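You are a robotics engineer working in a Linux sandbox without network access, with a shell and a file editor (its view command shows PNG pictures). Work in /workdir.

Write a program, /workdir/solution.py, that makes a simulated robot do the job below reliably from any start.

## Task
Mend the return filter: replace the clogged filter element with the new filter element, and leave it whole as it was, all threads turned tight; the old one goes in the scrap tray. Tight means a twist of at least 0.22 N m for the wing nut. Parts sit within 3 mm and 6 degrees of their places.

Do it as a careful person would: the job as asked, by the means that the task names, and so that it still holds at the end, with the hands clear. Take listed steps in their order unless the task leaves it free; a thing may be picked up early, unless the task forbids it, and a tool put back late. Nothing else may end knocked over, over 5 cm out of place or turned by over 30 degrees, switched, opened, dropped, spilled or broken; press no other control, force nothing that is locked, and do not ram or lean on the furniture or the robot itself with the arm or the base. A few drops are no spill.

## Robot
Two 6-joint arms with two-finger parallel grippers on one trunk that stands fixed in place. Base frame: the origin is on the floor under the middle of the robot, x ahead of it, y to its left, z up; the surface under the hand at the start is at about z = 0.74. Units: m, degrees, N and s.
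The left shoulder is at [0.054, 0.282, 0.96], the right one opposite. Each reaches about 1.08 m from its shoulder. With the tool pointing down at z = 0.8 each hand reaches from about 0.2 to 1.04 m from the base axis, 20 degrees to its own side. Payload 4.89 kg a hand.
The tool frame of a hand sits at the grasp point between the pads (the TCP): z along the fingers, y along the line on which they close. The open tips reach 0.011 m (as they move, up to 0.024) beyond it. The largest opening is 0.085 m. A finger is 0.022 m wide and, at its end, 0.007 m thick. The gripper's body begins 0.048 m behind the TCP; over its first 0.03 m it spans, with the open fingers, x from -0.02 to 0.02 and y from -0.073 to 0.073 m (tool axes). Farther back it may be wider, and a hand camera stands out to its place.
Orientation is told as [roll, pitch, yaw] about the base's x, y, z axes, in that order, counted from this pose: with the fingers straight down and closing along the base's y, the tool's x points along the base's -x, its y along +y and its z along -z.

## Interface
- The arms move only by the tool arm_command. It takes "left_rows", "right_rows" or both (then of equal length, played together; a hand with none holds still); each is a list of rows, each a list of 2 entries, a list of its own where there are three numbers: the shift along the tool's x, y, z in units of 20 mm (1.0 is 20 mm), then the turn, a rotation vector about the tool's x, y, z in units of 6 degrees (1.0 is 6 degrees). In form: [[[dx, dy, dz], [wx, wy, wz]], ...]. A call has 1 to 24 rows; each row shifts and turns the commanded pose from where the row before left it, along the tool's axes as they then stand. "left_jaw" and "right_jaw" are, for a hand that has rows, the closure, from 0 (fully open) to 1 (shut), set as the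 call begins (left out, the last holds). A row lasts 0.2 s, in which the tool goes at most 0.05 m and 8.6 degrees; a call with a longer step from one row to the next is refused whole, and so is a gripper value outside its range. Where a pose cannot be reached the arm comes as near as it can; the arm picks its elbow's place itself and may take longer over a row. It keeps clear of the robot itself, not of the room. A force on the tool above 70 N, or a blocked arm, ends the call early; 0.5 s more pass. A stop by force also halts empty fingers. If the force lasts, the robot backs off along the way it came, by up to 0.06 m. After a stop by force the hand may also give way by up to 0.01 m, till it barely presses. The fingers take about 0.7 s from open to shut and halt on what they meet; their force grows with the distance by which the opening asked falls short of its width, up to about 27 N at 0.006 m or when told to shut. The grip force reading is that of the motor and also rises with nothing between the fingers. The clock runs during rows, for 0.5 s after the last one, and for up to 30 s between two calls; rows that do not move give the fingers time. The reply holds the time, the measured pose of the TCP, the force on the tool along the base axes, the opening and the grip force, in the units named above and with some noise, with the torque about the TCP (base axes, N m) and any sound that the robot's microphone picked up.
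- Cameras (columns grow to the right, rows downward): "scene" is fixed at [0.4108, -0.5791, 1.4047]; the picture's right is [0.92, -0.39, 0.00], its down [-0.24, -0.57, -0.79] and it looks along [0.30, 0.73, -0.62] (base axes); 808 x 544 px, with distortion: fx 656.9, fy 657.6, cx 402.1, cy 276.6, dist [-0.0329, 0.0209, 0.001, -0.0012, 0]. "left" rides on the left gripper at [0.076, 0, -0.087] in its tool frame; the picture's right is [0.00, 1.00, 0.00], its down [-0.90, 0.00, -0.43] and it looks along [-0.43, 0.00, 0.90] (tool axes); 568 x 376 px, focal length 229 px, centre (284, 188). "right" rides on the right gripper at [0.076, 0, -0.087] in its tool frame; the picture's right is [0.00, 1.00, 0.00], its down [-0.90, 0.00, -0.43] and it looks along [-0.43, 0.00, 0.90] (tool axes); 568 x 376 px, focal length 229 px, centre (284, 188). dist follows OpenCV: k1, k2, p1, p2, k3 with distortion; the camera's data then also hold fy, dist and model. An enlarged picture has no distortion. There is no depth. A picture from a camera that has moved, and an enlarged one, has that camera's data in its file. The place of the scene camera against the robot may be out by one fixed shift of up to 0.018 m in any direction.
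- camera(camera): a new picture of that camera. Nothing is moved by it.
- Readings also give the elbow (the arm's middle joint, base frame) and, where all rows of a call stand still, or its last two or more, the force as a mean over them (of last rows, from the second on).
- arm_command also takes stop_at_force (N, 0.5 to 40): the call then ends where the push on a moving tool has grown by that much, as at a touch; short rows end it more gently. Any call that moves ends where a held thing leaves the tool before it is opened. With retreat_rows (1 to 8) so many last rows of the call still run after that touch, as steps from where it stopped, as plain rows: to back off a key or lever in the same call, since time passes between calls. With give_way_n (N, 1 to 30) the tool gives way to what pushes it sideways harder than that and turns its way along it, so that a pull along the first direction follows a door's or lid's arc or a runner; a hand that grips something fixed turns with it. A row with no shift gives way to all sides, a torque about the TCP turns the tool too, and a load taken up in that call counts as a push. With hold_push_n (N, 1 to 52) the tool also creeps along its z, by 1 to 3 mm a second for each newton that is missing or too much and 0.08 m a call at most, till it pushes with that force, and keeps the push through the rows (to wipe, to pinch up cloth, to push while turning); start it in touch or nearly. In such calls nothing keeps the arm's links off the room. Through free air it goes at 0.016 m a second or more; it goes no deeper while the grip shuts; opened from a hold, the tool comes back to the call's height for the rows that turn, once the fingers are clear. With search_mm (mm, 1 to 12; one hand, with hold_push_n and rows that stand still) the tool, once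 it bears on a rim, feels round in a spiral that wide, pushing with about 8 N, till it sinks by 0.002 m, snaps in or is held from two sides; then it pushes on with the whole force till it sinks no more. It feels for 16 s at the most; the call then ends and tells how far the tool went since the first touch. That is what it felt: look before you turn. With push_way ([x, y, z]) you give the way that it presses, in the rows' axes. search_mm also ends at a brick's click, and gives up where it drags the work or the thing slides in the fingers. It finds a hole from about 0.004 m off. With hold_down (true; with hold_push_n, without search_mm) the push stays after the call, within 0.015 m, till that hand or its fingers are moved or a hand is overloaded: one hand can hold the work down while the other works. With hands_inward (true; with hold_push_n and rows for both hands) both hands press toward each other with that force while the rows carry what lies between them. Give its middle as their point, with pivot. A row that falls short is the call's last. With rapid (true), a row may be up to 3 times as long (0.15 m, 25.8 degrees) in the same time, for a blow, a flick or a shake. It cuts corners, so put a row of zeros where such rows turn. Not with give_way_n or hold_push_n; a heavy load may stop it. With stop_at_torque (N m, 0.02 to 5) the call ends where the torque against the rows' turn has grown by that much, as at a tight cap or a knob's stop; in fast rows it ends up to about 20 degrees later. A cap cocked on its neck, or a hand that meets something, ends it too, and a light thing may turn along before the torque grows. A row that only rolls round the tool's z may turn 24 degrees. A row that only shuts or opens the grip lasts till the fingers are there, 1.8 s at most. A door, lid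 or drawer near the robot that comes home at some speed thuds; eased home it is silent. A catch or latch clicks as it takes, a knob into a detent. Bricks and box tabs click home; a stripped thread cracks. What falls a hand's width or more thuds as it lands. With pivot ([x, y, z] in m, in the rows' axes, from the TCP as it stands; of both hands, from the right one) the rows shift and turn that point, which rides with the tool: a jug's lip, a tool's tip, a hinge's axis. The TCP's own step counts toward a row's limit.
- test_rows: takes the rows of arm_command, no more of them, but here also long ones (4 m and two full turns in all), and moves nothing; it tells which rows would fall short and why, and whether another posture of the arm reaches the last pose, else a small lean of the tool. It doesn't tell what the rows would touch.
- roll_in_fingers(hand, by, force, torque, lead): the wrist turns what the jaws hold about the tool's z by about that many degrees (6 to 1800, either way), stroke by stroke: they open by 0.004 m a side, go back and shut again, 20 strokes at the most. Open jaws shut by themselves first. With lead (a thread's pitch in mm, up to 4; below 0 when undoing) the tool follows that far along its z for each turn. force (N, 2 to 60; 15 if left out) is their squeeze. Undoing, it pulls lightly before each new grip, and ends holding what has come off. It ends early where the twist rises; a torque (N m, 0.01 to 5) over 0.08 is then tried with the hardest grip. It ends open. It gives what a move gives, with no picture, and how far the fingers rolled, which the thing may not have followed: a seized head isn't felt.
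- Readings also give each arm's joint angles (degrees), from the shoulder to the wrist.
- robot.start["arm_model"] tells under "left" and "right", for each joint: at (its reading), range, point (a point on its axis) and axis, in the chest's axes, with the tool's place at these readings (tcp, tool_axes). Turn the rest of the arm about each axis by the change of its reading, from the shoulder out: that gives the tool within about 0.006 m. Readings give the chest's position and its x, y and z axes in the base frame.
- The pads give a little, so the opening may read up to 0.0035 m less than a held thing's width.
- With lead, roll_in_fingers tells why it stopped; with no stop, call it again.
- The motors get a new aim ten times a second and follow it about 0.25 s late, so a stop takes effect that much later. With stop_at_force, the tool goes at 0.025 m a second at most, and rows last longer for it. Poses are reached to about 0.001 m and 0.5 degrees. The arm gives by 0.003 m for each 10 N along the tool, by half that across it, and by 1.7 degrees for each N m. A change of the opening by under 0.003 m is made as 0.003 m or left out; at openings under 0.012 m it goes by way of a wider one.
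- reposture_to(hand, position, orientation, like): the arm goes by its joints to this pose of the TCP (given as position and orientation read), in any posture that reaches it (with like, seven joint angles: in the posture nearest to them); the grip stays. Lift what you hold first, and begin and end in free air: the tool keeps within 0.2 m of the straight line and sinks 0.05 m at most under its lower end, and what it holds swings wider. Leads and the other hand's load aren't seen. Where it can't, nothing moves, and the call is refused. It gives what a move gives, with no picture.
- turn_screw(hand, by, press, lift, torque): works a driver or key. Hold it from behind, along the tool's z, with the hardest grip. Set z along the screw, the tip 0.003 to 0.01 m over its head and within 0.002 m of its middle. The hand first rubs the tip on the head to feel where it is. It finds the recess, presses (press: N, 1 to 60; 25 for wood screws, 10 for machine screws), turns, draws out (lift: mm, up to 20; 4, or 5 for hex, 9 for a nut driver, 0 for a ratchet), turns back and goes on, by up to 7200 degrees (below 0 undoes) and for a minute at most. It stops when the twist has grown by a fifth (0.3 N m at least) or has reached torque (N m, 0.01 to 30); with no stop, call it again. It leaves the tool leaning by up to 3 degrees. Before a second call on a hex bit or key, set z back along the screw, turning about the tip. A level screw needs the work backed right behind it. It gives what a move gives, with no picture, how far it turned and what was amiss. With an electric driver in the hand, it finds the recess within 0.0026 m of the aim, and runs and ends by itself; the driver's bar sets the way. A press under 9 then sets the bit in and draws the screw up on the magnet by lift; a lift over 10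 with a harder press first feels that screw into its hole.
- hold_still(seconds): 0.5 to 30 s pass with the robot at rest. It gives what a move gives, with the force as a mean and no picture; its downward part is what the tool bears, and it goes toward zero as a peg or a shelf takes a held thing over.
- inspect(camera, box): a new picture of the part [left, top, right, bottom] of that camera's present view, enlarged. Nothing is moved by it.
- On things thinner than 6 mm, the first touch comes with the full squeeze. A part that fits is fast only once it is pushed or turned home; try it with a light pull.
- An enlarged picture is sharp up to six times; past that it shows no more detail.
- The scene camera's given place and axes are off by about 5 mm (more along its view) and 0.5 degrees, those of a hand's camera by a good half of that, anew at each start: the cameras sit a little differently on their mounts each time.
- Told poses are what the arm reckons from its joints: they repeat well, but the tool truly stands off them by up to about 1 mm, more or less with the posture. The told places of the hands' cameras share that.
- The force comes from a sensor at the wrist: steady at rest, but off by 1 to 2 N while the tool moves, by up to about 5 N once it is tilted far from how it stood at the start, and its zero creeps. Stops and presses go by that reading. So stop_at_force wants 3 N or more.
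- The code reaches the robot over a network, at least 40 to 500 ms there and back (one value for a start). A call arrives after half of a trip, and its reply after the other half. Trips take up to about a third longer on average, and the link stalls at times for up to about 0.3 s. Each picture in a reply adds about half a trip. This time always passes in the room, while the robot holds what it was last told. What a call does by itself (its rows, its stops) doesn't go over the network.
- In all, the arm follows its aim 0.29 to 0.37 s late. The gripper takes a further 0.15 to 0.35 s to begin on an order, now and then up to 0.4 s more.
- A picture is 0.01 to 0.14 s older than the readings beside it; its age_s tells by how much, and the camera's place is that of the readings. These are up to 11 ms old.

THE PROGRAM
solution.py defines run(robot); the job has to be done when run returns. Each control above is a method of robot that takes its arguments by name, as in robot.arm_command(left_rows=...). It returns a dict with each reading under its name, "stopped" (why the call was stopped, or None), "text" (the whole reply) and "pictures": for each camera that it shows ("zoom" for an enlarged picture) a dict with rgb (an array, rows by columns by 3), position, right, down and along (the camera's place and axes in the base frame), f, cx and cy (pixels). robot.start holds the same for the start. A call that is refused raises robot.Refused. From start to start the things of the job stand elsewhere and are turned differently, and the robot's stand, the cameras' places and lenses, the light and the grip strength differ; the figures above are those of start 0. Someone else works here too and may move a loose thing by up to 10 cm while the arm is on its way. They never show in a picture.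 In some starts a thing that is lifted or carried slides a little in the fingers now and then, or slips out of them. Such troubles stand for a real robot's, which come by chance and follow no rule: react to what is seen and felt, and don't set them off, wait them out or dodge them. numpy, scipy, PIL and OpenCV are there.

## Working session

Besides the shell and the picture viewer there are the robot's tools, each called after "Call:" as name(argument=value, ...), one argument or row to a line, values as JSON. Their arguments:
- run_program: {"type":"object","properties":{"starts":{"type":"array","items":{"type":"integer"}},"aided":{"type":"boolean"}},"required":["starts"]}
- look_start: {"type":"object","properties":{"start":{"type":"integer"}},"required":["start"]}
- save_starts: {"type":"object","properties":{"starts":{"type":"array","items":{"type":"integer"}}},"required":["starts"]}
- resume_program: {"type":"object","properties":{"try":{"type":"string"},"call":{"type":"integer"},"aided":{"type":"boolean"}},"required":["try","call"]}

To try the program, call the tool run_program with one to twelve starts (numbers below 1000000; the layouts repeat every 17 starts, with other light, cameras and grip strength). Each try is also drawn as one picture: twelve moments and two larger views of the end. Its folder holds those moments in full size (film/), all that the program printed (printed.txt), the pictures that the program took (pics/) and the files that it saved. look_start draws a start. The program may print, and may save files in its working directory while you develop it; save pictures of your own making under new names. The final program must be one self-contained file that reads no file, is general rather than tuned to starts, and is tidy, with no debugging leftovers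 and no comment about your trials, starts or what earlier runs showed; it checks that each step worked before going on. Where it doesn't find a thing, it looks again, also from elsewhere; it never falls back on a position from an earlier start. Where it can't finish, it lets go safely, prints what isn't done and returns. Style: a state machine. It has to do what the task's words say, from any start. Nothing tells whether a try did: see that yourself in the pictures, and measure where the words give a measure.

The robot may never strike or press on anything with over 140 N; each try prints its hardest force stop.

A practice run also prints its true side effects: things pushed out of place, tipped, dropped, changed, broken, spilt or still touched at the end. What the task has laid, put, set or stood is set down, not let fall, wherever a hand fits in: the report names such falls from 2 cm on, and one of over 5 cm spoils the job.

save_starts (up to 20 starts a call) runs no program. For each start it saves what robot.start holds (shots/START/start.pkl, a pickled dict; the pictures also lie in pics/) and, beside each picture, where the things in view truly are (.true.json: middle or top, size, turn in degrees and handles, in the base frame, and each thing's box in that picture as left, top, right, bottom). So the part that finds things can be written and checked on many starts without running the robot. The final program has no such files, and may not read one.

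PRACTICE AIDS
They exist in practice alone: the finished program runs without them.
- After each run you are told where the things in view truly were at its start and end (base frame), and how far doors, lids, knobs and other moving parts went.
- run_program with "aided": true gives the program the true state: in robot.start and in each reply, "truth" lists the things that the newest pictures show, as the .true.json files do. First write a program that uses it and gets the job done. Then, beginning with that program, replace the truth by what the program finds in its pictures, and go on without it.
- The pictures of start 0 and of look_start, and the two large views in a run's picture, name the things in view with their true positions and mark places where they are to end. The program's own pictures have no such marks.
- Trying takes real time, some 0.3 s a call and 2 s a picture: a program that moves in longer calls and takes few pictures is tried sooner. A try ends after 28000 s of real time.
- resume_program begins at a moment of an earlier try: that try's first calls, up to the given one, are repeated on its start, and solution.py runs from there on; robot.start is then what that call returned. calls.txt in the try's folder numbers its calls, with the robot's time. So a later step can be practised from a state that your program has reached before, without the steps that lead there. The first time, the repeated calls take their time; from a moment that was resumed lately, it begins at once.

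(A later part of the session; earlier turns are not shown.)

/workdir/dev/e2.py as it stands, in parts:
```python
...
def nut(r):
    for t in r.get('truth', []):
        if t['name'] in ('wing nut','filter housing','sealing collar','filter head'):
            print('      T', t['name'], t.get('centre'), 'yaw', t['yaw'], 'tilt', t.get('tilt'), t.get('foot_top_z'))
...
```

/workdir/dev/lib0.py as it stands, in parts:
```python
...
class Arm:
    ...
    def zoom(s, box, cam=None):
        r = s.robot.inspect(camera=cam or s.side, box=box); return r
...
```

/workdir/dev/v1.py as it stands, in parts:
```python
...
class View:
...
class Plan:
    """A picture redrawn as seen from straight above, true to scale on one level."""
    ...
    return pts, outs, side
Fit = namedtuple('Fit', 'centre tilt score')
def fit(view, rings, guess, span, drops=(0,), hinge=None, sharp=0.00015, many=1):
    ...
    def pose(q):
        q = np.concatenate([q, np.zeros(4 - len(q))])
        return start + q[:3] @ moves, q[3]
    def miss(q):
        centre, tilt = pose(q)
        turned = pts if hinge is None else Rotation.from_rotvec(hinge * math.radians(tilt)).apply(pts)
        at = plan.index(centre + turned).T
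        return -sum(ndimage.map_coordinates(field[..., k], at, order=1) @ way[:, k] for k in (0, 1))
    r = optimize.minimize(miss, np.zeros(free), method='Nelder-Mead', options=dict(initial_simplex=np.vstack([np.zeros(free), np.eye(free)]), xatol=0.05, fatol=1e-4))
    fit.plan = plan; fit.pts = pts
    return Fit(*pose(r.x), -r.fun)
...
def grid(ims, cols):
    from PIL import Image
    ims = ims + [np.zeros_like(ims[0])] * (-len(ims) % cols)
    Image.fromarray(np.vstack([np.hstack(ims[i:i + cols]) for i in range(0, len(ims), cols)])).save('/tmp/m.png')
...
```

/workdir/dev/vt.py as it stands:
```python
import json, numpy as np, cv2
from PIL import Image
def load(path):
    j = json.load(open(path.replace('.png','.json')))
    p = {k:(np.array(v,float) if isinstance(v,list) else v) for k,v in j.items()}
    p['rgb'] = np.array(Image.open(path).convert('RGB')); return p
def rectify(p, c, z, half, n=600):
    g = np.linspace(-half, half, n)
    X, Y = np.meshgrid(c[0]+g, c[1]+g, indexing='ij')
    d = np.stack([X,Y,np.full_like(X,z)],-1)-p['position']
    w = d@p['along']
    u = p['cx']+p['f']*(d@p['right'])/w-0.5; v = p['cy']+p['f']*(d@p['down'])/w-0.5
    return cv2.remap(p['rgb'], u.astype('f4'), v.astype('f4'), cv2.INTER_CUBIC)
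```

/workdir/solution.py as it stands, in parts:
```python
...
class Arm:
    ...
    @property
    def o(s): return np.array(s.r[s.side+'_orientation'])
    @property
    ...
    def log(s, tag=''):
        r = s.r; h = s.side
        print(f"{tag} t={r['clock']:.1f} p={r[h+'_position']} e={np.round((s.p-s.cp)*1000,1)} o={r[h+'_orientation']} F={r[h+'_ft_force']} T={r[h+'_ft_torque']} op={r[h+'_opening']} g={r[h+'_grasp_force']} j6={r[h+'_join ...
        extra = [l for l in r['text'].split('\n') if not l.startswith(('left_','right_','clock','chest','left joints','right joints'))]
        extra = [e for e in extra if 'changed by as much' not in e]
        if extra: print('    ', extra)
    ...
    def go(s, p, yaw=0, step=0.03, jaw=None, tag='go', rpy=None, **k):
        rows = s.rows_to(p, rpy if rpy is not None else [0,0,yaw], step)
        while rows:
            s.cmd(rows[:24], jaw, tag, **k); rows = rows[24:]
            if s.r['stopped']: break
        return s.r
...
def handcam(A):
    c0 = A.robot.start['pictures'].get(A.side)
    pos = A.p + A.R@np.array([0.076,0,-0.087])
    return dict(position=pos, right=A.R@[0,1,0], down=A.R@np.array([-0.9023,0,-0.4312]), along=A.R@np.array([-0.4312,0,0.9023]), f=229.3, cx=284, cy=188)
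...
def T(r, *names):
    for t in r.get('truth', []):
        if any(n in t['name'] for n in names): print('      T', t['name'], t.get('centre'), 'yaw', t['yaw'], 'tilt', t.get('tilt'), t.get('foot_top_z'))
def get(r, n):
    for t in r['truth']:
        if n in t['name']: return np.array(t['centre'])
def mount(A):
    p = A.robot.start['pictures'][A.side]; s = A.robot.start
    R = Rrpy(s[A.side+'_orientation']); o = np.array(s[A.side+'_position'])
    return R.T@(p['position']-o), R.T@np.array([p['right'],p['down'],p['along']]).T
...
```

View /tmp/m.png

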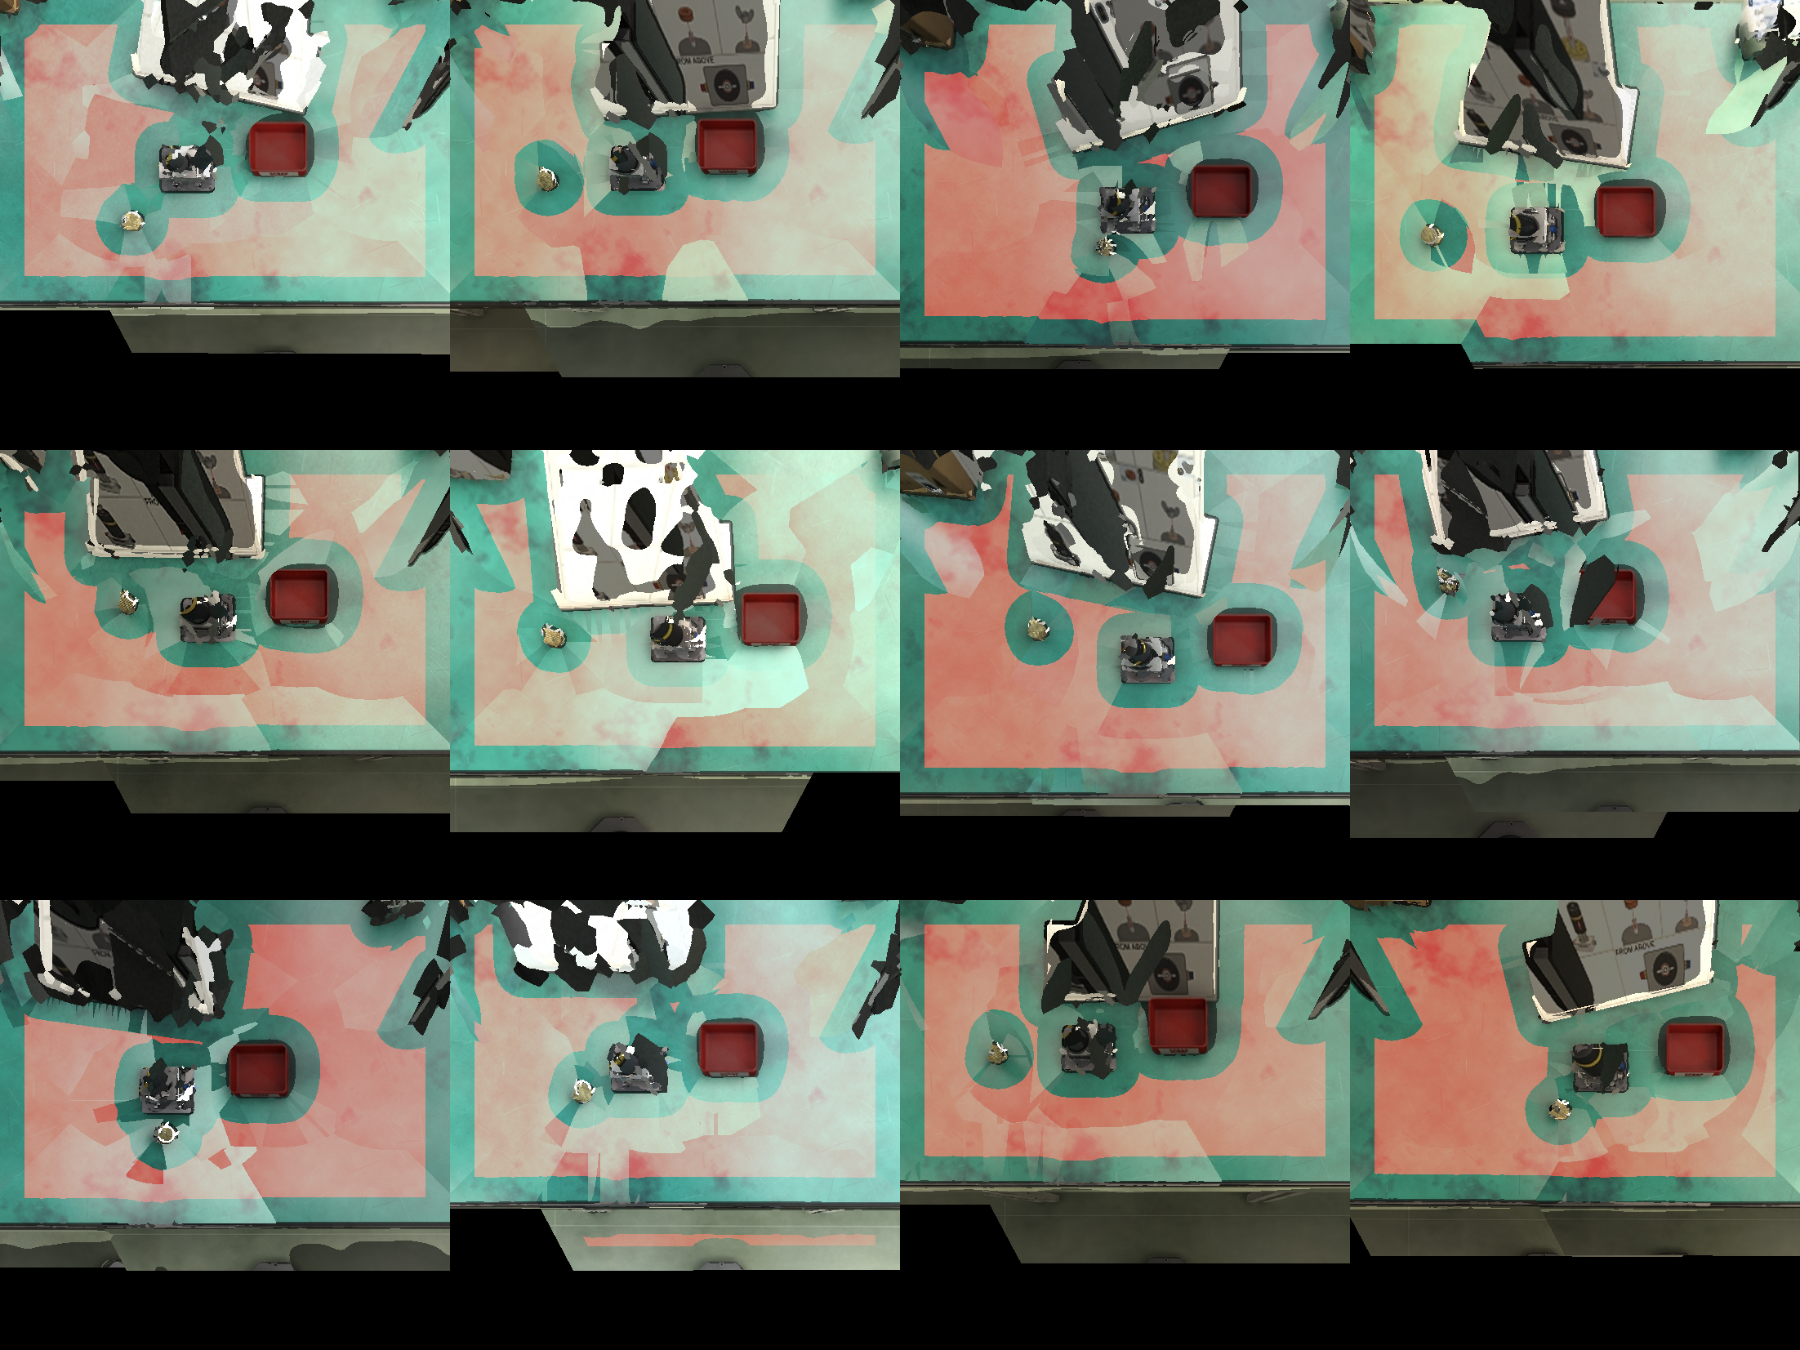

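```bash
cd /workdir; cat > /tmp/a.py <<'E'
import sys,time,glob,re,pickle; sys.path.insert(0,'/workdir/dev')
from vt import *; from v1 import *
M=pickle.load(open('/tmp/mounts.pkl','rb'))
ims=[]
for s,c in ((1,(.83536,.09174)),(11,(.83469,.13893))):
    z=sorted(glob.glob(f'/workdir/runs/010_start{s}/pics/*zoom.png'))
    for f in z[1:3]:
        p=Plan(View(load(f),M[s]),[*c,.889],0.025,cell=0.0001)
        im=p.rgb.copy()
        for k in range(0,501,50): im[k,245:256]=(255,0,0); im[245:256,k]=(255,0,0)
        ims.append(im[:500,:500])
grid(ims,4)
E
python3 /tmp/a.py
```

```text
(no output)
```

View /tmp/m.png

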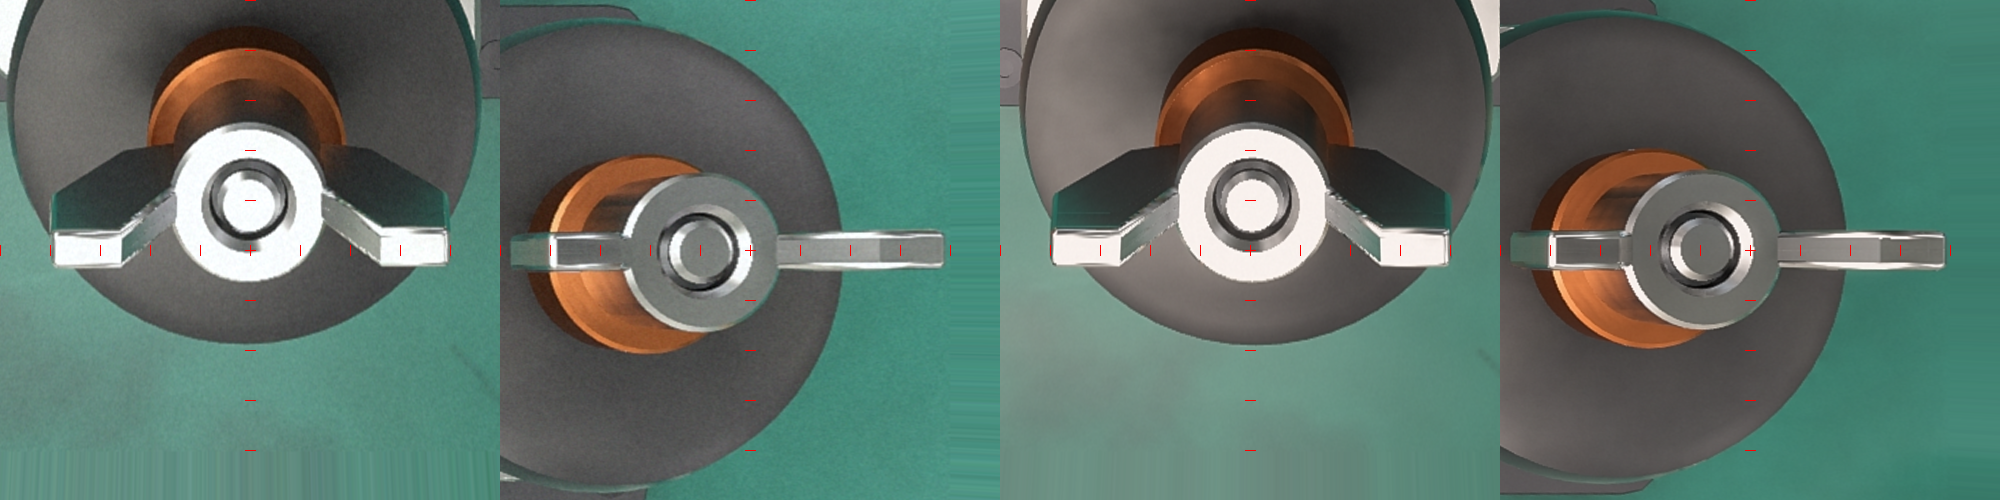

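```bash
cd /workdir; cat > dev/core.py <<'E'
"""Mend the return filter.

The filter is a stack of round parts on an upright stud, held by a wing nut. The nearer arm
undoes the nut, lays the parts out on the table, puts the clogged element in the scrap tray
and builds the stack up again around the new one. The other arm helps with what is out of
reach. Parts are found in the hand cameras' pictures by their circular edges.

Lengths are in metres, angles in degrees and places in the base frame, unless noted.
"""

import math
from collections import namedtuple
from enum import Enum, auto

import cv2
import numpy as np
from scipy import ndimage, optimize
from scipy.spatial.transform import Rotation

# ---------------------------------------------------------------- the work

UP = np.array([0.0, 0.0, 1.0])
TABLE = 0.74
STUD_TIP = TABLE + 0.141
CLEAR = STUD_TIP + 0.02       # what the hand carries travels above this level
TRAY_FLOOR = TABLE + 0.004
TRAY_RIM = TABLE + 0.035
PITCH = 0.00125               # of the stud's thread
THREAD = 0.008                # how far the nut runs from its seat till it is off
WING_SPAN = 0.042
TIGHT = 0.36                  # N m: well over what is asked, well under what strips
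BARE = 0.06                   # radius of bare table that a part is laid out on

# face: height of the top face over the part's foot; seat: height of the foot over the table
# when the part is in place; grip: height of the fingertips over the foot; rings: circular
# edges as (radius, depth under the face, half that shows), in millimetres.
Part = namedtuple("Part", "name width face seat grip rings")
ALL, NEAR, FAR = 0, 1, -1
ELEMENT_RINGS = ((21.88, 0, ALL), (22.3, 0.45, NEAR), (10.45, 0, ALL), (9.4, 1, FAR))
OLD = Part("clogged filter element", 0.0446, 0.044, 0.045, 0.029, ELEMENT_RINGS)
NEW = OLD._replace(name="new filter element")
BYPASS = Part("bypass disc", 0.0422, 0.008, 0.089, 0.0015,
              ((20.55, 0, ALL), (21.05, 0.5, NEAR), (5.65, 0, ALL), (4.4, 1.2, FAR)))
MAGNET = Part("magnet ring", 0.032, 0.008, 0.097, 0.0015,
              ((15.55, 0, ALL), (16, 0.5, NEAR), (5.6, 0, ALL), (4.5, 1.1, FAR)))
SPRING = Part("element spring", 0.018, 0.012, 0.105, 0.0015,
              ((8.8, 1.1, ALL), (6.7, 1.1, ALL)))
HOUSING = Part("filter housing", 0.0588, 0.085, 0.038, 0.053,
               ((28.1, 1.15, ALL), (4.47, 0, ALL)))
COLLAR = Part("sealing collar", 0.0228, 0.007, 0.123, 0.0015,
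              ((11.05, 0, ALL), (11.5, 0.45, NEAR), (5.15, 0, ALL), (4.35, 0.8, FAR)))
NUT = Part("wing nut", 0.017, 0.011, 0.130, 0.003,
           ((8.05, 0, ALL), (8.5, 0.5, NEAR), (5.03, 0, ALL), (4.2, 0.8, FAR)))
OVER_ELEMENT = [BYPASS, MAGNET, SPRING, HOUSING, COLLAR, NUT]
STUD_RINGS = ((2.72, 0, ALL), (3.6, 0.9, NEAR))
FILTER_RINGS = ((2.72, 0, ALL), (5.03, 0, ALL), (8.05, 0, ALL), (11.05, 11, NEAR),
                (28.1, 19.15, ALL))
# One wing's upper edge, from the hub out and back, in millimetres from the hub's face.
WING = ((8, 1.7, 0.7), (13, 1.7, 8), (19.6, 1.7, 8),
        (19.6, -1.7, 8), (13, -1.7, 8), (8, -1.7, 0.7))


class Setback(Exception):
    """A step went wrong, and is to be tried again from a safe state."""


def at_level(point, z):
    return np.array([point[0], point[1], z])


def apart(a, b):
    """Distance in the horizontal plane."""
    return np.linalg.norm(np.asarray(a)[..., :2] - np.asarray(b)[..., :2], axis=-1)


def turned(axis, degrees):
    return Rotation.from_rotvec(axis * math.radians(degrees)).as_matrix()


def half_turn_near(angle, wanted):
    """The angle, give or take half turns, that lies nearest to the wanted one."""
    return wanted + (angle - wanted + 90) % 180 - 90


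# ---------------------------------------------------------------- seeing

Fit = namedtuple("Fit", "centre tilt score")
GOOD_FIT = 0.45
UNSURE_DEPTH = np.arange(-0.016, 0.0161, 0.002)   # before a camera's mount is known


class View:
    """A picture with its camera's pose, corrected by the error of the camera's mount."""

    def __init__(self, picture, mount):
        axes = np.column_stack([picture[key] for key in ("right", "down", "along")])
        self.picture = picture
        self.place = picture["position"] + axes @ mount[:3]
        self.axes = axes @ Rotation.from_rotvec(mount[3:]).as_matrix()

    def pixels(self, points):
        local = (points - self.place) @ self.axes
        slopes = local[..., :2] / np.maximum(local[..., 2:], 1e-3)
        return self.picture["f"] * slopes + (self.picture["cx"], self.picture["cy"])

    def on_level(self, points, z):
        """Where the lines of sight through these points cross a level."""
        rays = points - self.place
        return self.place + rays * (z - self.place[2]) / rays[..., 2:]


class Plan:
    """A square around a point, redrawn from a view so that its level is true to scale."""

    def __init__(self, view, centre, half, cell=None):
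        self.view, self.centre = view, centre
        pixel = (centre - view.place) @ view.axes[:, 2] / view.picture["f"]
        self.cell = cell or max(pixel, half / 350)
        self.middle = int(half / self.cell)
        self.points = self.point(np.moveaxis(np.indices((2 * self.middle + 1,) * 2), 0, -1))
        rgb = view.picture["rgb"]
        pixels = (view.pixels(self.points) - 0.5).astype(np.float32)
        self.rgb = cv2.remap(rgb, pixels, None, cv2.INTER_CUBIC,
                             borderMode=cv2.BORDER_REPLICATE).astype(np.float32)
        self.seen = np.all((pixels >= 0) & (pixels <= np.array(rgb.shape[1::-1]) - 1), axis=-1)

    def point(self, index):
        flat = (np.asarray(index) - self.middle) * self.cell
        return self.centre + flat @ np.eye(2, 3)

    def index(self, points):
        flat = (self.view.on_level(points, self.centre[2]) - self.centre)[..., :2]
        return flat / self.cell + self.middle


class Edges:
    """The edges in a plan, kept by doubled angle so that it's no matter which side is lighter.

    An outline is a pair of arrays: points, and the ways that it runs there. Its score is
    the share of it that lies along edges.
    """

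    def __init__(self, plan, tolerance):
        self.plan = plan
        smooth = cv2.GaussianBlur(plan.rgb, (0, 0), 1.0)
        slopes = [cv2.Sobel(smooth, cv2.CV_32F, *order) for order in ((1, 0), (0, 1))]
        channel = np.argmax(np.hypot(*slopes), axis=-1)[..., None]
        dy, dx = (8 * np.take_along_axis(slope, channel, -1)[..., 0] for slope in slopes)
        grain = 16 + (np.median(np.hypot(dy, dx)[plan.seen]) if plan.seen.any() else 0)
        thin = cv2.Canny(dy.astype(np.int16), dx.astype(np.int16), 1.6 * grain, 3 * grain,
                         L2gradient=True)
        field = -self.doubled(np.dstack([dx, dy])) * ((thin > 0) & plan.seen)[..., None]
        blur = max(1.0, tolerance / plan.cell)
        self.field = cv2.GaussianBlur(field, (0, 0), blur) * blur * math.sqrt(2 * math.pi)

    @staticmethod
    def doubled(ways):
        angle = 2 * np.arctan2(ways[..., 1], ways[..., 0])
        return np.stack([np.cos(angle), np.sin(angle)], axis=-1)

    def score(self, points, ways):
        index = self.plan.index(points)
        wanted = self.doubled(self.plan.index(points + 1e-4 * ways) - index)
        return sum(ndimage.map_coordinates(self.field[..., k], index.T, order=1) @ wanted[:, k]
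                   for k in (0, 1)) / len(points)

    def scores(self, points, ways, centre, span):
        """The score of a level outline, shifted from its centre to each cell within a span."""
        home = self.plan.index(centre)
        cells = np.rint(self.plan.index(centre + points) - home).astype(int)
        reach = np.abs(cells).max()
        kernel = np.zeros((2 * reach + 1, 2 * reach + 1, 2), np.float32)
        np.add.at(kernel, tuple((cells + reach).T), self.doubled(ways) / len(points))
        scores = sum(cv2.filter2D(self.field[..., k], -1, kernel[..., k],
                                  borderType=cv2.BORDER_CONSTANT) for k in (0, 1))
        scores[apart(self.plan.points, self.plan.point(home)) > span] = -1
        return scores


def ring_outline(rings, to_camera):
    points, ways = [], []
    for radius, depth, half in rings:
        angle = np.linspace(0, 2 * math.pi, int(20 * radius), endpoint=False)
        out = np.column_stack([np.cos(angle), np.sin(angle), np.zeros_like(angle)])
        out = out[half * (out @ to_camera) >= 0]
        points.append((radius * out - depth * UP) / 1000)
        ways.append(np.cross(UP, out))
    return np.concatenate(points), np.concatenate(ways)


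def ring_size(rings):
    return max(radius + 0.7 * depth for radius, depth, _ in rings) / 1000


def fit_rings(view, rings, guess, span, drops=(0.0,), hinge=None):
    """Find a face near a guess. With several drops its height is free, with a hinge its tilt."""
    plan = Plan(view, guess, ring_size(rings) + span + 1.3 * np.abs(drops).max() + 0.003)
    edges = Edges(plan, 0.00015)
    points, ways = ring_outline(rings, view.place - guess)
    best, start = -math.inf, guess
    for drop in drops:
        scores = edges.scores(points, ways, guess - drop * UP, span)
        if scores.max() > best:
            best = scores.max()
            peak = plan.point(np.unravel_index(scores.argmax(), scores.shape))
            start = view.on_level(peak, guess[2] - drop)
    sight = (start - view.place) / (start - view.place)[2]
    moves = plan.cell * np.array([(1, 0, 0), (0, 1, 0), 5 * sight][:2 + (len(drops) > 1)])

    def pose(values):
        return start + values[:len(moves)] @ moves, 0.0 if hinge is None else values[-1]

    def misfit(values):
        centre, tilt = pose(values)
        turn = turned(hinge, tilt).T if tilt else np.eye(3)
        return -edges.score(centre + points @ turn, ways @ turn)

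    free = len(moves) + (hinge is not None)
    result = optimize.minimize(misfit, np.zeros(free), method="Nelder-Mead", options={
        "initial_simplex": np.eye(free + 1, free, -1), "xatol": 0.05, "fatol": 1e-4})
    return Fit(*pose(result.x), -result.fun)


def likely_places(view, rings, around, span):
    """A few places on a level where a face's outer edge may be, the likeliest first."""
    depth = max(rings)[1] / 1000
    rings = [(radius, 0, ALL) for radius, deep, half in rings
             if half == ALL and abs(deep / 1000 - depth) < 0.002]
    around = around - depth * UP
    plan = Plan(view, around, span + ring_size(rings), min(0.001, span / 250))
    scores = Edges(plan, 1.2 * plan.cell).scores(*ring_outline(rings, UP), around, span)
    places = []
    while len(places) < 4 and scores.max() > 0.35:
        place = plan.point(np.unravel_index(scores.argmax(), scores.shape))
        scores[apart(plan.points, place) < 0.015] = -1
        places.append(place + depth * UP)
    return places


def wing_angle(view, face):
    """The heading of the wings of the nut that has this face; None if they don't show."""
    edges = Edges(Plan(view, face + 0.008 * UP, 0.028), 0.0004)
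    corners = np.array(WING) / 1000
    lines = list(zip(corners, corners[1:]))
    points = np.concatenate([np.linspace(a, b, 16) for a, b in lines])
    ways = np.repeat([(b - a) / np.linalg.norm(b - a) for a, b in lines], 16, axis=0)
    turns = [turned(UP, angle).T for angle in range(360)]
    scores = np.array([edges.score(face + points @ turn, ways @ turn) for turn in turns])
    scores = ndimage.gaussian_filter1d(scores[:180] + scores[180:], 1.5, mode="wrap") / 2
    return float(scores.argmax()) if scores.max() > 0.25 else None


def find_tray(view, around, span):
    """The middle of the red tray's floor; None if it doesn't show."""
    plan = Plan(view, at_level(around, TRAY_RIM), span, 0.002)
    r, g, b = np.moveaxis(plan.rgb, -1, 0)
    red = plan.seen & (r > 1.5 * np.maximum(g, b) + 10) & (g - b < 0.25 * (r - b))
    labels, count = ndimage.label(ndimage.binary_opening(red))
    if not count:
        return None
    cells = np.argwhere(labels == 1 + np.bincount(labels.ravel())[1:].argmax())
    middle, sides, _ = cv2.minAreaRect(cells.astype(np.float32))
    if not 0.095 < min(sides) * plan.cell <= max(sides) * plan.cell < 0.155:
        return None
    return at_level(plan.point(middle), TRAY_FLOOR)


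def bare_table(plan):
    """Which cells of a plan show the green table top with no sharp edge on it."""
    shade = np.log(cv2.GaussianBlur(plan.rgb, (0, 0), 0.003 / plan.cell) + 20)
    slope = np.hypot(*np.gradient(shade, plan.cell, axis=(0, 1))).max(axis=-1)
    r, g, b = np.moveaxis(cv2.GaussianBlur(shade, (0, 0), 0.02 / plan.cell), -1, 0)
    return plan.seen & (slope < 30) & (g + b - 2 * r > -0.05)


def open_spots(views):
    """The spots of the table that one of the views shows with bare table all round."""
    plans = [Plan(view, np.array([0.7, 0.0, TABLE]), 0.6, 0.002) for view in views]
    room = np.max([ndimage.distance_transform_edt(np.pad(bare_table(plan), 1))[1:-1, 1:-1]
                   for plan in plans], axis=0) * plans[0].cell
    labels, _ = ndimage.label(room > BARE)
    table = labels == 1 + np.bincount(labels.ravel(), minlength=2)[1:].argmax()
    return plans[0].points[::5, ::5][table[::5, ::5]]


def solve_mount(sightings, level):
    """The error of a camera's mount that makes its sightings of one point agree.

    Returns that error, the point, and how far the sightings still miss it sideways.
    """
    def misses(values):
        for view, centre in sightings:
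            true = View(view.picture, values[:6])
            sight = true.axes @ view.axes.T @ (centre - view.place)
            miss = true.place + sight - at_level(values[6:], level)
            sight /= np.linalg.norm(sight)
            yield miss - (miss @ sight) * sight, miss @ sight

    def weighted(values):
        terms = [np.append(across / 0.00015, along / 0.0005) for across, along in misses(values)]
        return np.concatenate(terms + [values[:3] / 0.005, values[3:6] / math.radians(0.25)])

    start = np.append(np.zeros(6), sightings[0][1][:2])
    values = optimize.least_squares(weighted, start, x_scale=1e-3).x
    worst = max(np.linalg.norm(across) for across, _ in misses(values))
    return values[:6], at_level(values[6:], level), worst


# ---------------------------------------------------------------- moving

FULL_OPENING = 0.085
TOOL_DOWN = np.diag([-1.0, 1.0, -1.0])
STILL = [[0, 0, 0], [0, 0, 0]]


def finger_length(opening):
    """How far the fingertips stand beyond the TCP at an opening."""
    return math.sqrt(0.0575 ** 2 - (opening / 2 - 0.0055) ** 2) - 0.033


def reach_at(z):
    """How far from its base an arm can hold the tool upright at this height."""
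    return math.hypot(math.sqrt(0.817 ** 2 - (z - 0.718) ** 2) + 0.1, 0.127) - 0.002


class Hand:
    """One arm with its gripper and camera. The tool always points down."""

    def __init__(self, robot, side):
        self.robot, self.side, self.reply = robot, side, robot.start
        self.base = np.array(robot.start["arm_model"][side]["point"][0][:2])
        self.outward = np.sign(self.base[1])
        self.yaw = self.read("orientation")[2]
        self.mount, self.calibrated = np.zeros(6), False
        self.first_view = View(robot.start["pictures"][side], self.mount)
        self.first_pose = self.position, self.axes
        self.load = None      # the loose part in the fingers
        self.hold = None      # from the TCP to that part's foot

    def read(self, name):
        return np.array(self.reply[f"{self.side}_{name}"], float)

    @property
    def position(self):
        return self.read("position")

    @property
    def axes(self):
        turn = Rotation.from_euler("xyz", self.read("orientation"), degrees=True)
        return turn.as_matrix() @ TOOL_DOWN

    def spare_reach(self, point):
        return reach_at(point[2]) - apart(point, self.base)

    def within_reach(self, point):
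        short = min(0.0, self.spare_reach(point))
        return point + short * at_level(point[:2] - self.base, 0) / apart(point, self.base)

    def command(self, rows, jaw=None, **stops):
        orders = {f"{self.side}_rows": rows}
        if jaw is not None:
            orders[f"{self.side}_jaw"] = jaw
        self.reply = self.robot.arm_command(**orders, **stops)
        stopped = self.reply["stopped"]
        if self.load and not self.holds(self.load):
            raise Setback(f"the {self.load.name} slipped out")
        if stopped and not stops:
            raise Setback(f"the {self.side} arm was {stopped}")
        return bool(stopped)

    def move(self, target, yaw=None, step=0.035, turn_step=22.5, **stops):
        """Go straight to a point, keeping within reach. True if a stop ended the move."""
        start, turn = self.position, 0.0 if yaw is None else yaw - self.yaw
        if apart(start, target) > 0.005:
            turn_step = min(turn_step, 8.0)
        count = math.ceil(max(1, np.linalg.norm(target - start) / step, abs(turn) / turn_step))
        path = [start] + [self.within_reach(point)
                          for point in np.linspace(start, target, count + 1)[1:]]
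        askew = Rotation.from_matrix(self.axes.T @ turned(UP, self.yaw) @ TOOL_DOWN)
        askew = askew.as_rotvec(degrees=True)
        if turn or np.linalg.norm(askew) < 0.4 or apart(start, target) < 0.02:
            askew = np.zeros(3)
        rows = []
        for i in range(count):
            tool = turned(UP, self.yaw + turn * i / count) @ TOOL_DOWN
            rows.append([(tool.T @ (path[i + 1] - path[i]) / 0.02).tolist(),
                         ((askew - turn * UP) / count / 6).tolist()])
        try:
            return any(self.command(rows[i:i + 24], **stops) for i in range(0, count, 24))
        finally:
            self.yaw = self.yaw + turn
            if turn and abs(self.read("orientation")[2] - self.yaw) > 0.6:
                self.yaw = self.read("orientation")[2]

    def lift(self, height, **options):
        return self.move(self.position + height * UP, **options)

    def lower_to_touch(self, z, step):
        """Go straight down to a level at most. True if something stopped the tool."""
        touched = None
        while self.lift(z - self.position[2], step=step, stop_at_force=3.5):
            if self.position[2] < z + 0.0045 or touched and touched - self.position[2] < 0.001:
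                return True
            touched = self.position[2]
        return False

    def open(self, opening):
        self.load = None
        self.command([STILL], jaw=max(0.0, 1 - opening / FULL_OPENING))

    def close(self):
        self.command([STILL], jaw=1.0)

    def holds(self, part):
        return self.read("opening") > part.width / 2 - 0.002

    def feel(self):
        """The mean force on the tool and the torque about its axis, at rest."""
        self.command([STILL] * 4)
        return self.read("ft_force"), self.read("ft_torque")[2]

    def picture(self):
        return View(self.robot.camera(camera=self.side)["pictures"][self.side], self.mount)

    def zoom(self, point, radius):
        """An enlarged view of what lies within a radius of a point."""
        position, axes = self.first_pose
        as_at_first = position + axes @ self.axes.T @ (point - self.position)
        angle = np.linspace(0, 2 * math.pi, 16)
        rim = np.column_stack([np.cos(angle), np.sin(angle), np.zeros_like(angle)])
        pixels = View(self.first_view.picture, self.mount).pixels(as_at_first + radius * rim)
        whole = np.array(self.first_view.picture["rgb"].shape[1::-1])
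        size = whole * np.clip((np.ptp(pixels, axis=0) / whole).max(), 1 / 6, 1)
        corner = np.clip((pixels.min(axis=0) + pixels.max(axis=0) - size) / 2, 0, whole - size)
        box = [int(value) for value in np.append(corner, corner + size)]
        return View(self.robot.inspect(camera=self.side, box=box)["pictures"]["zoom"], self.mount)

    def see(self, rings, face, span, drops=None, hinge=None):
        """Look for a face near where it is expected: the view and the best fit."""
        if drops is None:
            drops = (0.0,) if self.calibrated else UNSURE_DEPTH
        slack = span + 0.4 * np.ptp(drops) + 0.002
        view = self.zoom(face - np.mean(drops) * UP, ring_size(rings) + slack)
        return view, fit_rings(view, rings, face, span, drops, hinge)


# ---------------------------------------------------------------- the job

class State(Enum):
    SURVEY = auto()
    ALIGN = auto()
    UNDO = auto()
    STRIP = auto()
    SCRAP = auto()
    BUILD = auto()
    TIGHTEN = auto()
    CHECK = auto()
    RECOVER = auto()
    DONE = auto()


MOST_SETBACKS = 14
SURVEY_POINTS = ((0.72, 0.22), (0.55, 0.25), (0.78, 0.4), (0.78, 0.15), (0.6, 0.5))
VANTAGES = ((0, 0, 0), (-0.07, 0, 0.1), (0, 0.14, 0.06), (0, -0.14, 0.06), (-0.2, 0, 0.1))
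# The gripper as discs in the tool's plane: x, y, radius, and height over the TCP.
GRIPPER = ((0, 0.05, 0.02, 0.02), (0, -0.05, 0.02, 0.02), (0, 0.055, 0.025, 0.045),
           (0, -0.055, 0.025, 0.045), (0, 0, 0.045, 0.07), (0.076, 0, 0.035, 0.06))


class Job:
    """The state machine, and what it knows about where the parts are."""

    def __init__(self, robot):
        self.robot = robot
        self.hands = [Hand(robot, "left"), Hand(robot, "right")]
        self.main = None                  # the hand that works on the filter
        self.busy = None                  # the hand that is out over the table
        self.stud = None                  # its tip
        self.stud_fresh = False           # whether it was seen since it was last touched
        self.tray = None
        self.spots = None                 # where parts may be laid out
        self.stack = [OLD] + OVER_ELEMENT  # what is on the stud, from the bottom up
        self.lying = {}                   # the foot of each part on the table
        self.scrapped = self.tight = False

    def run(self):
        steps = {State.SURVEY: self.survey, State.ALIGN: self.align, State.UNDO: self.undo,
                 State.STRIP: self.strip, State.SCRAP: self.scrap, State.BUILD: self.build,
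                 State.TIGHTEN: self.tighten, State.CHECK: self.check,
                 State.RECOVER: self.recover}
        state, setbacks = State.SURVEY, 0
        while state is not State.DONE:
            try:
                state = steps[state]() or self.next_state()
            except (Setback, self.robot.Refused) as setback:
                print(f"{state.name}: {setback}")
                state, setbacks = State.RECOVER, setbacks + 1
                if setbacks > MOST_SETBACKS:
                    self.give_up()
                    return
        print("The filter is mended, and the clogged element is in the scrap tray.")

    def next_state(self):
        if self.main is None:
            return State.SURVEY
        if not self.main.calibrated:
            return State.ALIGN
        if OLD in self.stack:
            return State.UNDO if NUT in self.stack else State.STRIP
        if not self.scrapped:
            return State.SCRAP
        if NUT not in self.stack:
            return State.BUILD
        return State.CHECK if self.tight else State.TIGHTEN

    # ------------------------------------------------------------ states

    def survey(self):
        """Find the filter, the new element, the tray and room on the table."""
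        views = [hand.first_view for hand in self.hands]
        middle = np.array([0.75, 0.0])
        filters, elements, trays = [], [], []
        for x, y in SURVEY_POINTS:
            for hand in self.hands:
                self.busy = hand
                hand.move(np.array([x, y * hand.outward, 1.1]), yaw=0)
                view = hand.picture()
                views.append(view)
                filters += self.scan(hand, view, FILTER_RINGS, at_level(middle, STUD_TIP), 0.5)
                elements += self.scan(hand, view, NEW.rings, at_level(middle, TABLE + NEW.face), 0.5)
                tray = find_tray(view, middle, 0.55)
                if tray is not None:
                    trays.append((apart(tray, view.place), tray))
            if filters and elements and trays:
                break
        else:
            raise Setback("the filter, the new element or the tray is not to be seen")
        self.stud = at_level(max(filters, key=lambda fit: fit.score).centre, STUD_TIP)
        self.lying[NEW] = at_level(max(elements, key=lambda fit: fit.score).centre, TABLE)
        self.tray = min(trays, key=lambda entry: entry[0])[1]
        self.spots = open_spots(views)
        self.main = max(self.hands, key=lambda hand: hand.spare_reach(self.stud))
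        self.busy = self.other(self.main)

    def align(self):
        """Learn how the main hand's camera sits, and with that where the stud is."""
        self.stud = self.calibrate(self.use(self.main), FILTER_RINGS, self.stud)
        self.stud_fresh = True

    def undo(self):
        """Run the wing nut off by half turns, and lay it out."""
        hand = self.use(self.main)
        foot = self.come_to_nut(hand)
        for _ in range(20):
            self.grip_nut(hand, foot, -50)
            foot = self.turn_nut(hand, foot, max(90.0, hand.yaw + 45))
            if foot[2] > TABLE + NUT.seat + THREAD - 0.0012 and not self.nut_on_thread(hand):
                self.lift_off(hand, NUT, foot)
                self.lay_out(hand)
                return
        raise Setback("the wing nut doesn't come off")

    def strip(self):
        """Take the top part off the stud, and lay it out unless it is the old element."""
        hand, part = self.use(self.main), self.stack[-1]
        foot = at_level(self.stud, TABLE + part.seat)
        self.travel(hand, self.stud, yaw=0)
        hand.open(part.width + 0.02)
        self.find_stud(hand)
        _, fit = hand.see(part.rings, foot + part.face * UP, 0.003)
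        foot = at_level(fit.centre if fit.score > GOOD_FIT else self.stud, foot[2])
        self.grasp(hand, part, foot)
        self.lift_off(hand, part, foot)
        if part is not OLD:
            self.lay_out(hand)

    def scrap(self):
        """Stand the old element in the tray."""
        hand = self.main
        if hand.spare_reach(self.tray + 0.1 * UP) < 0.015:
            hand = max(self.hands, key=lambda hand: hand.spare_reach(self.tray))
        self.fetch(hand, OLD)
        self.find_tray(hand)
        self.set_down(hand, self.tray)
        self.locate(hand, OLD)
        self.note_if_scrapped()
        if not self.scrapped:
            raise Setback("the old element isn't in the tray")

    def build(self):
        """Put the next part on the stud."""
        part = ([NEW] + OVER_ELEMENT)[len(self.stack)]
        if not self.stud_fresh:
            self.travel(self.use(self.main), self.stud, yaw=0)
            self.find_stud(self.main)
        hand = self.main
        self.fetch(hand, part)
        self.travel(hand, self.stud, yaw=90 if part is NUT else None)
        if not self.check_hold(hand):
            raise Setback(f"the {part.name} sits askew in the fingers")
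        if part is NUT:
            self.start_nut(hand)
            return
        self.thread(hand, TABLE + part.seat)
        hand.open(part.width + 0.02)
        self.stack.append(part)
        self.travel(hand, self.stud)
        self.find_stud(hand)

    def tighten(self):
        """Run the wing nut down by half turns, and pull it tight."""
        hand = self.use(self.main)
        foot = self.come_to_nut(hand)
        for _ in range(22):
            idle = self.grip_nut(hand, foot, 50)
            nearly = foot[2] < TABLE + NUT.seat + 0.002
            end = min(-90.0, hand.yaw - 45)
            foot = self.turn_nut(hand, foot, end, turn_step=10 if nearly else 22.5,
                                 stop_at_torque=0.12)
            if hand.yaw > end + 1 or abs(hand.read("ft_torque")[2] - idle) > 0.12:
                while 0.05 < (twist := abs(hand.feel()[1] - idle)) < TIGHT and hand.yaw > -140:
                    hand.lift(0, yaw=hand.yaw - np.clip(40 * (TIGHT - twist), 2.5, 8))
                if twist >= TIGHT:
                    self.tight = True
                    hand.open(WING_SPAN + 0.013)
                    return
        raise Setback("the wing nut doesn't get tight")

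    def check(self):
        """See that the filter stands as it did and the old element is in the tray."""
        hand = self.use(self.main)
        self.travel(hand, self.stud)
        _, fit = hand.see(FILTER_RINGS, self.stud, 0.004)
        if fit.score < GOOD_FIT:
            self.tight = False
            raise Setback("the filter doesn't look as it did")
        self.retire(hand)
        return State.DONE

    def recover(self):
        """Get the hand empty and clear, and find out where a lost part went."""
        hand = self.busy
        hand.reply = self.robot.hold_still(seconds=1.5)
        part, self.stud_fresh = hand.load, False
        if part and hand.holds(part):
            self.rise(hand)
            self.lay_out(hand)
            return
        lost_at = at_level(hand.position, TABLE)
        hand.open(part.width + 0.02 if part else max(0.055, hand.read("opening") + 0.015))
        self.rise(hand)
        if part:
            self.lying[part] = lost_at
            if apart(lost_at, self.stud) < 0.03 and self.is_on_stud(hand, part):
                del self.lying[part]
                self.stack.append(part)
            else:
                self.locate(hand, part)
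                self.note_if_scrapped()

    def give_up(self):
        """Set down what is held, get the hands clear and say what is left to do."""
        for hand in self.hands:
            try:
                if hand.load:
                    hand.load = None
                    hand.lower_to_touch(TABLE + 0.02, 0.003)
                hand.open(min(FULL_OPENING, max(0.055, hand.read("opening") + 0.015)))
                self.retire(hand)
            except (Setback, self.robot.Refused) as setback:
                print(f"The {hand.side} hand could not be got clear: {setback}")
        if not self.scrapped:
            print("Not done: the clogged filter element isn't in the scrap tray.")
        for part in [NEW] + OVER_ELEMENT:
            if part not in self.stack:
                print(f"Not done: the {part.name} isn't in its place.")
        if not self.tight:
            print("Not done: the wing nut hasn't been tightened.")

    # ------------------------------------------------------------ getting about

    def other(self, hand):
        return self.hands[1 - self.hands.index(hand)]

    def use(self, hand):
        if self.busy is not hand:
            self.retire(self.busy)
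            self.busy = hand
        return hand

    def retire(self, hand):
        self.rise(hand)
        hand.move(np.array([0.5, 0.42 * hand.outward, 1.05]), yaw=0)

    @staticmethod
    def travel_level(hand):
        return CLEAR + max(0.027, -hand.hold[2] if hand.load else 0)

    def rise(self, hand):
        if hand.position[2] < self.travel_level(hand) - 0.003:
            hand.lift(self.travel_level(hand) - hand.position[2], step=0.025)

    def travel(self, hand, point, yaw=None, higher=0.0):
        """Go over a point, at a level where nothing is in the way."""
        self.rise(hand)
        hand.move(at_level(point, self.travel_level(hand) + higher), yaw)

    # ------------------------------------------------------------ finding things

    def calibrate(self, hand, rings, face):
        """Look at a face from several sides to learn the camera's mount; returns its place."""
        sightings = []
        for yaw, higher in ((0, 0.07), (0, 0), (80, 0), (-80, 0)):
            self.travel(hand, face, higher=higher)
            hand.lift(0, yaw=yaw)
            view, fit = hand.see(rings, face, 0.014)
            if fit.score < GOOD_FIT:
                continue
            sightings.append((view, fit.centre))
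            hand.mount, face, miss = solve_mount(sightings, face[2])
        if len(sightings) < 4 or miss > 0.0007:
            hand.mount = np.zeros(6)
            raise Setback(f"the {hand.side} camera's views don't agree")
        hand.calibrated = True
        return face

    @staticmethod
    def scan(hand, view, rings, around, span, taken=()):
        """Good fits from close looks at the likely places in a view, other than taken ones."""
        places = [place for place in likely_places(view, rings, around, span)
                  if all(apart(place, foot) > 0.015 for foot in taken)]
        for place in places:
            _, fit = hand.see(rings, place, 0.006 if hand.calibrated else 0.012)
            if fit.score > GOOD_FIT:
                return [fit]
        return []

    def locate(self, hand, part):
        """Find a part on the table, first where it was and then round about."""
        face = self.lying[part] + part.face * UP
        taken = [foot for other, foot in self.lying.items() if other is not part] + [self.stud]
        if self.scrapped:
            taken.append(self.old_foot)
        for x, y, higher in VANTAGES:
            self.travel(hand, face + (x, y, 0), yaw=0, higher=higher)
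            _, fit = hand.see(part.rings, face, 0.014)
            if fit.score < GOOD_FIT:
                span = 0.3 if higher else 0.14
                fits = self.scan(hand, hand.zoom(face, span), part.rings, face, span, taken)
                if not fits:
                    continue
                fit = fits[0]
            self.lying[part] = at_level(fit.centre, self.lying[part][2])
            return
        raise Setback(f"the {part.name} is not to be seen")

    def find_stud(self, hand):
        for span in (0.003, 0.012):
            _, fit = hand.see(STUD_RINGS, self.stud, span)
            if fit.score > GOOD_FIT:
                self.stud, self.stud_fresh = fit.centre, True
                return
        raise Setback("the stud is not to be seen")

    def find_tray(self, hand):
        """Get over the tray, looking again until it is where it was last seen."""
        for x, y, higher in VANTAGES:
            for _ in range(3):
                self.travel(hand, self.tray + (x, y, 0), yaw=0, higher=higher)
                tray = find_tray(hand.picture(), self.tray, 0.3)
                if tray is None:
                    break
                moved, self.tray = apart(tray, self.tray), tray
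                if moved < 0.015:
                    return
        raise Setback("the scrap tray is not to be seen")

    def is_on_stud(self, hand, part):
        self.travel(hand, self.stud, yaw=0)
        foot = TABLE + part.seat + (THREAD if part is NUT else 0)
        return hand.see(part.rings, at_level(self.stud, foot + part.face), 0.004)[1].score > GOOD_FIT

    def note_if_scrapped(self):
        if OLD in self.lying and apart(self.lying[OLD], self.tray) < 0.045:
            self.old_foot, self.scrapped = self.lying.pop(OLD), True

    # ------------------------------------------------------------ picking and placing

    def fetch(self, hand, part):
        """Get a loose part into this hand, by way of the other one if it is out of reach."""
        other = self.other(hand)
        for _ in range(5):
            if other.load is part:
                self.lay_out(other, within=self.hands)
            if hand.load is not part:
                grasp = self.lying[part] + 0.07 * UP
                near = hand.spare_reach(grasp) > min(0.01, other.spare_reach(grasp))
                self.pick(self.use(hand if near else other), part)
            if hand.load is part:
                return
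        raise Setback(f"the {part.name} can't be reached")

    def pick(self, hand, part):
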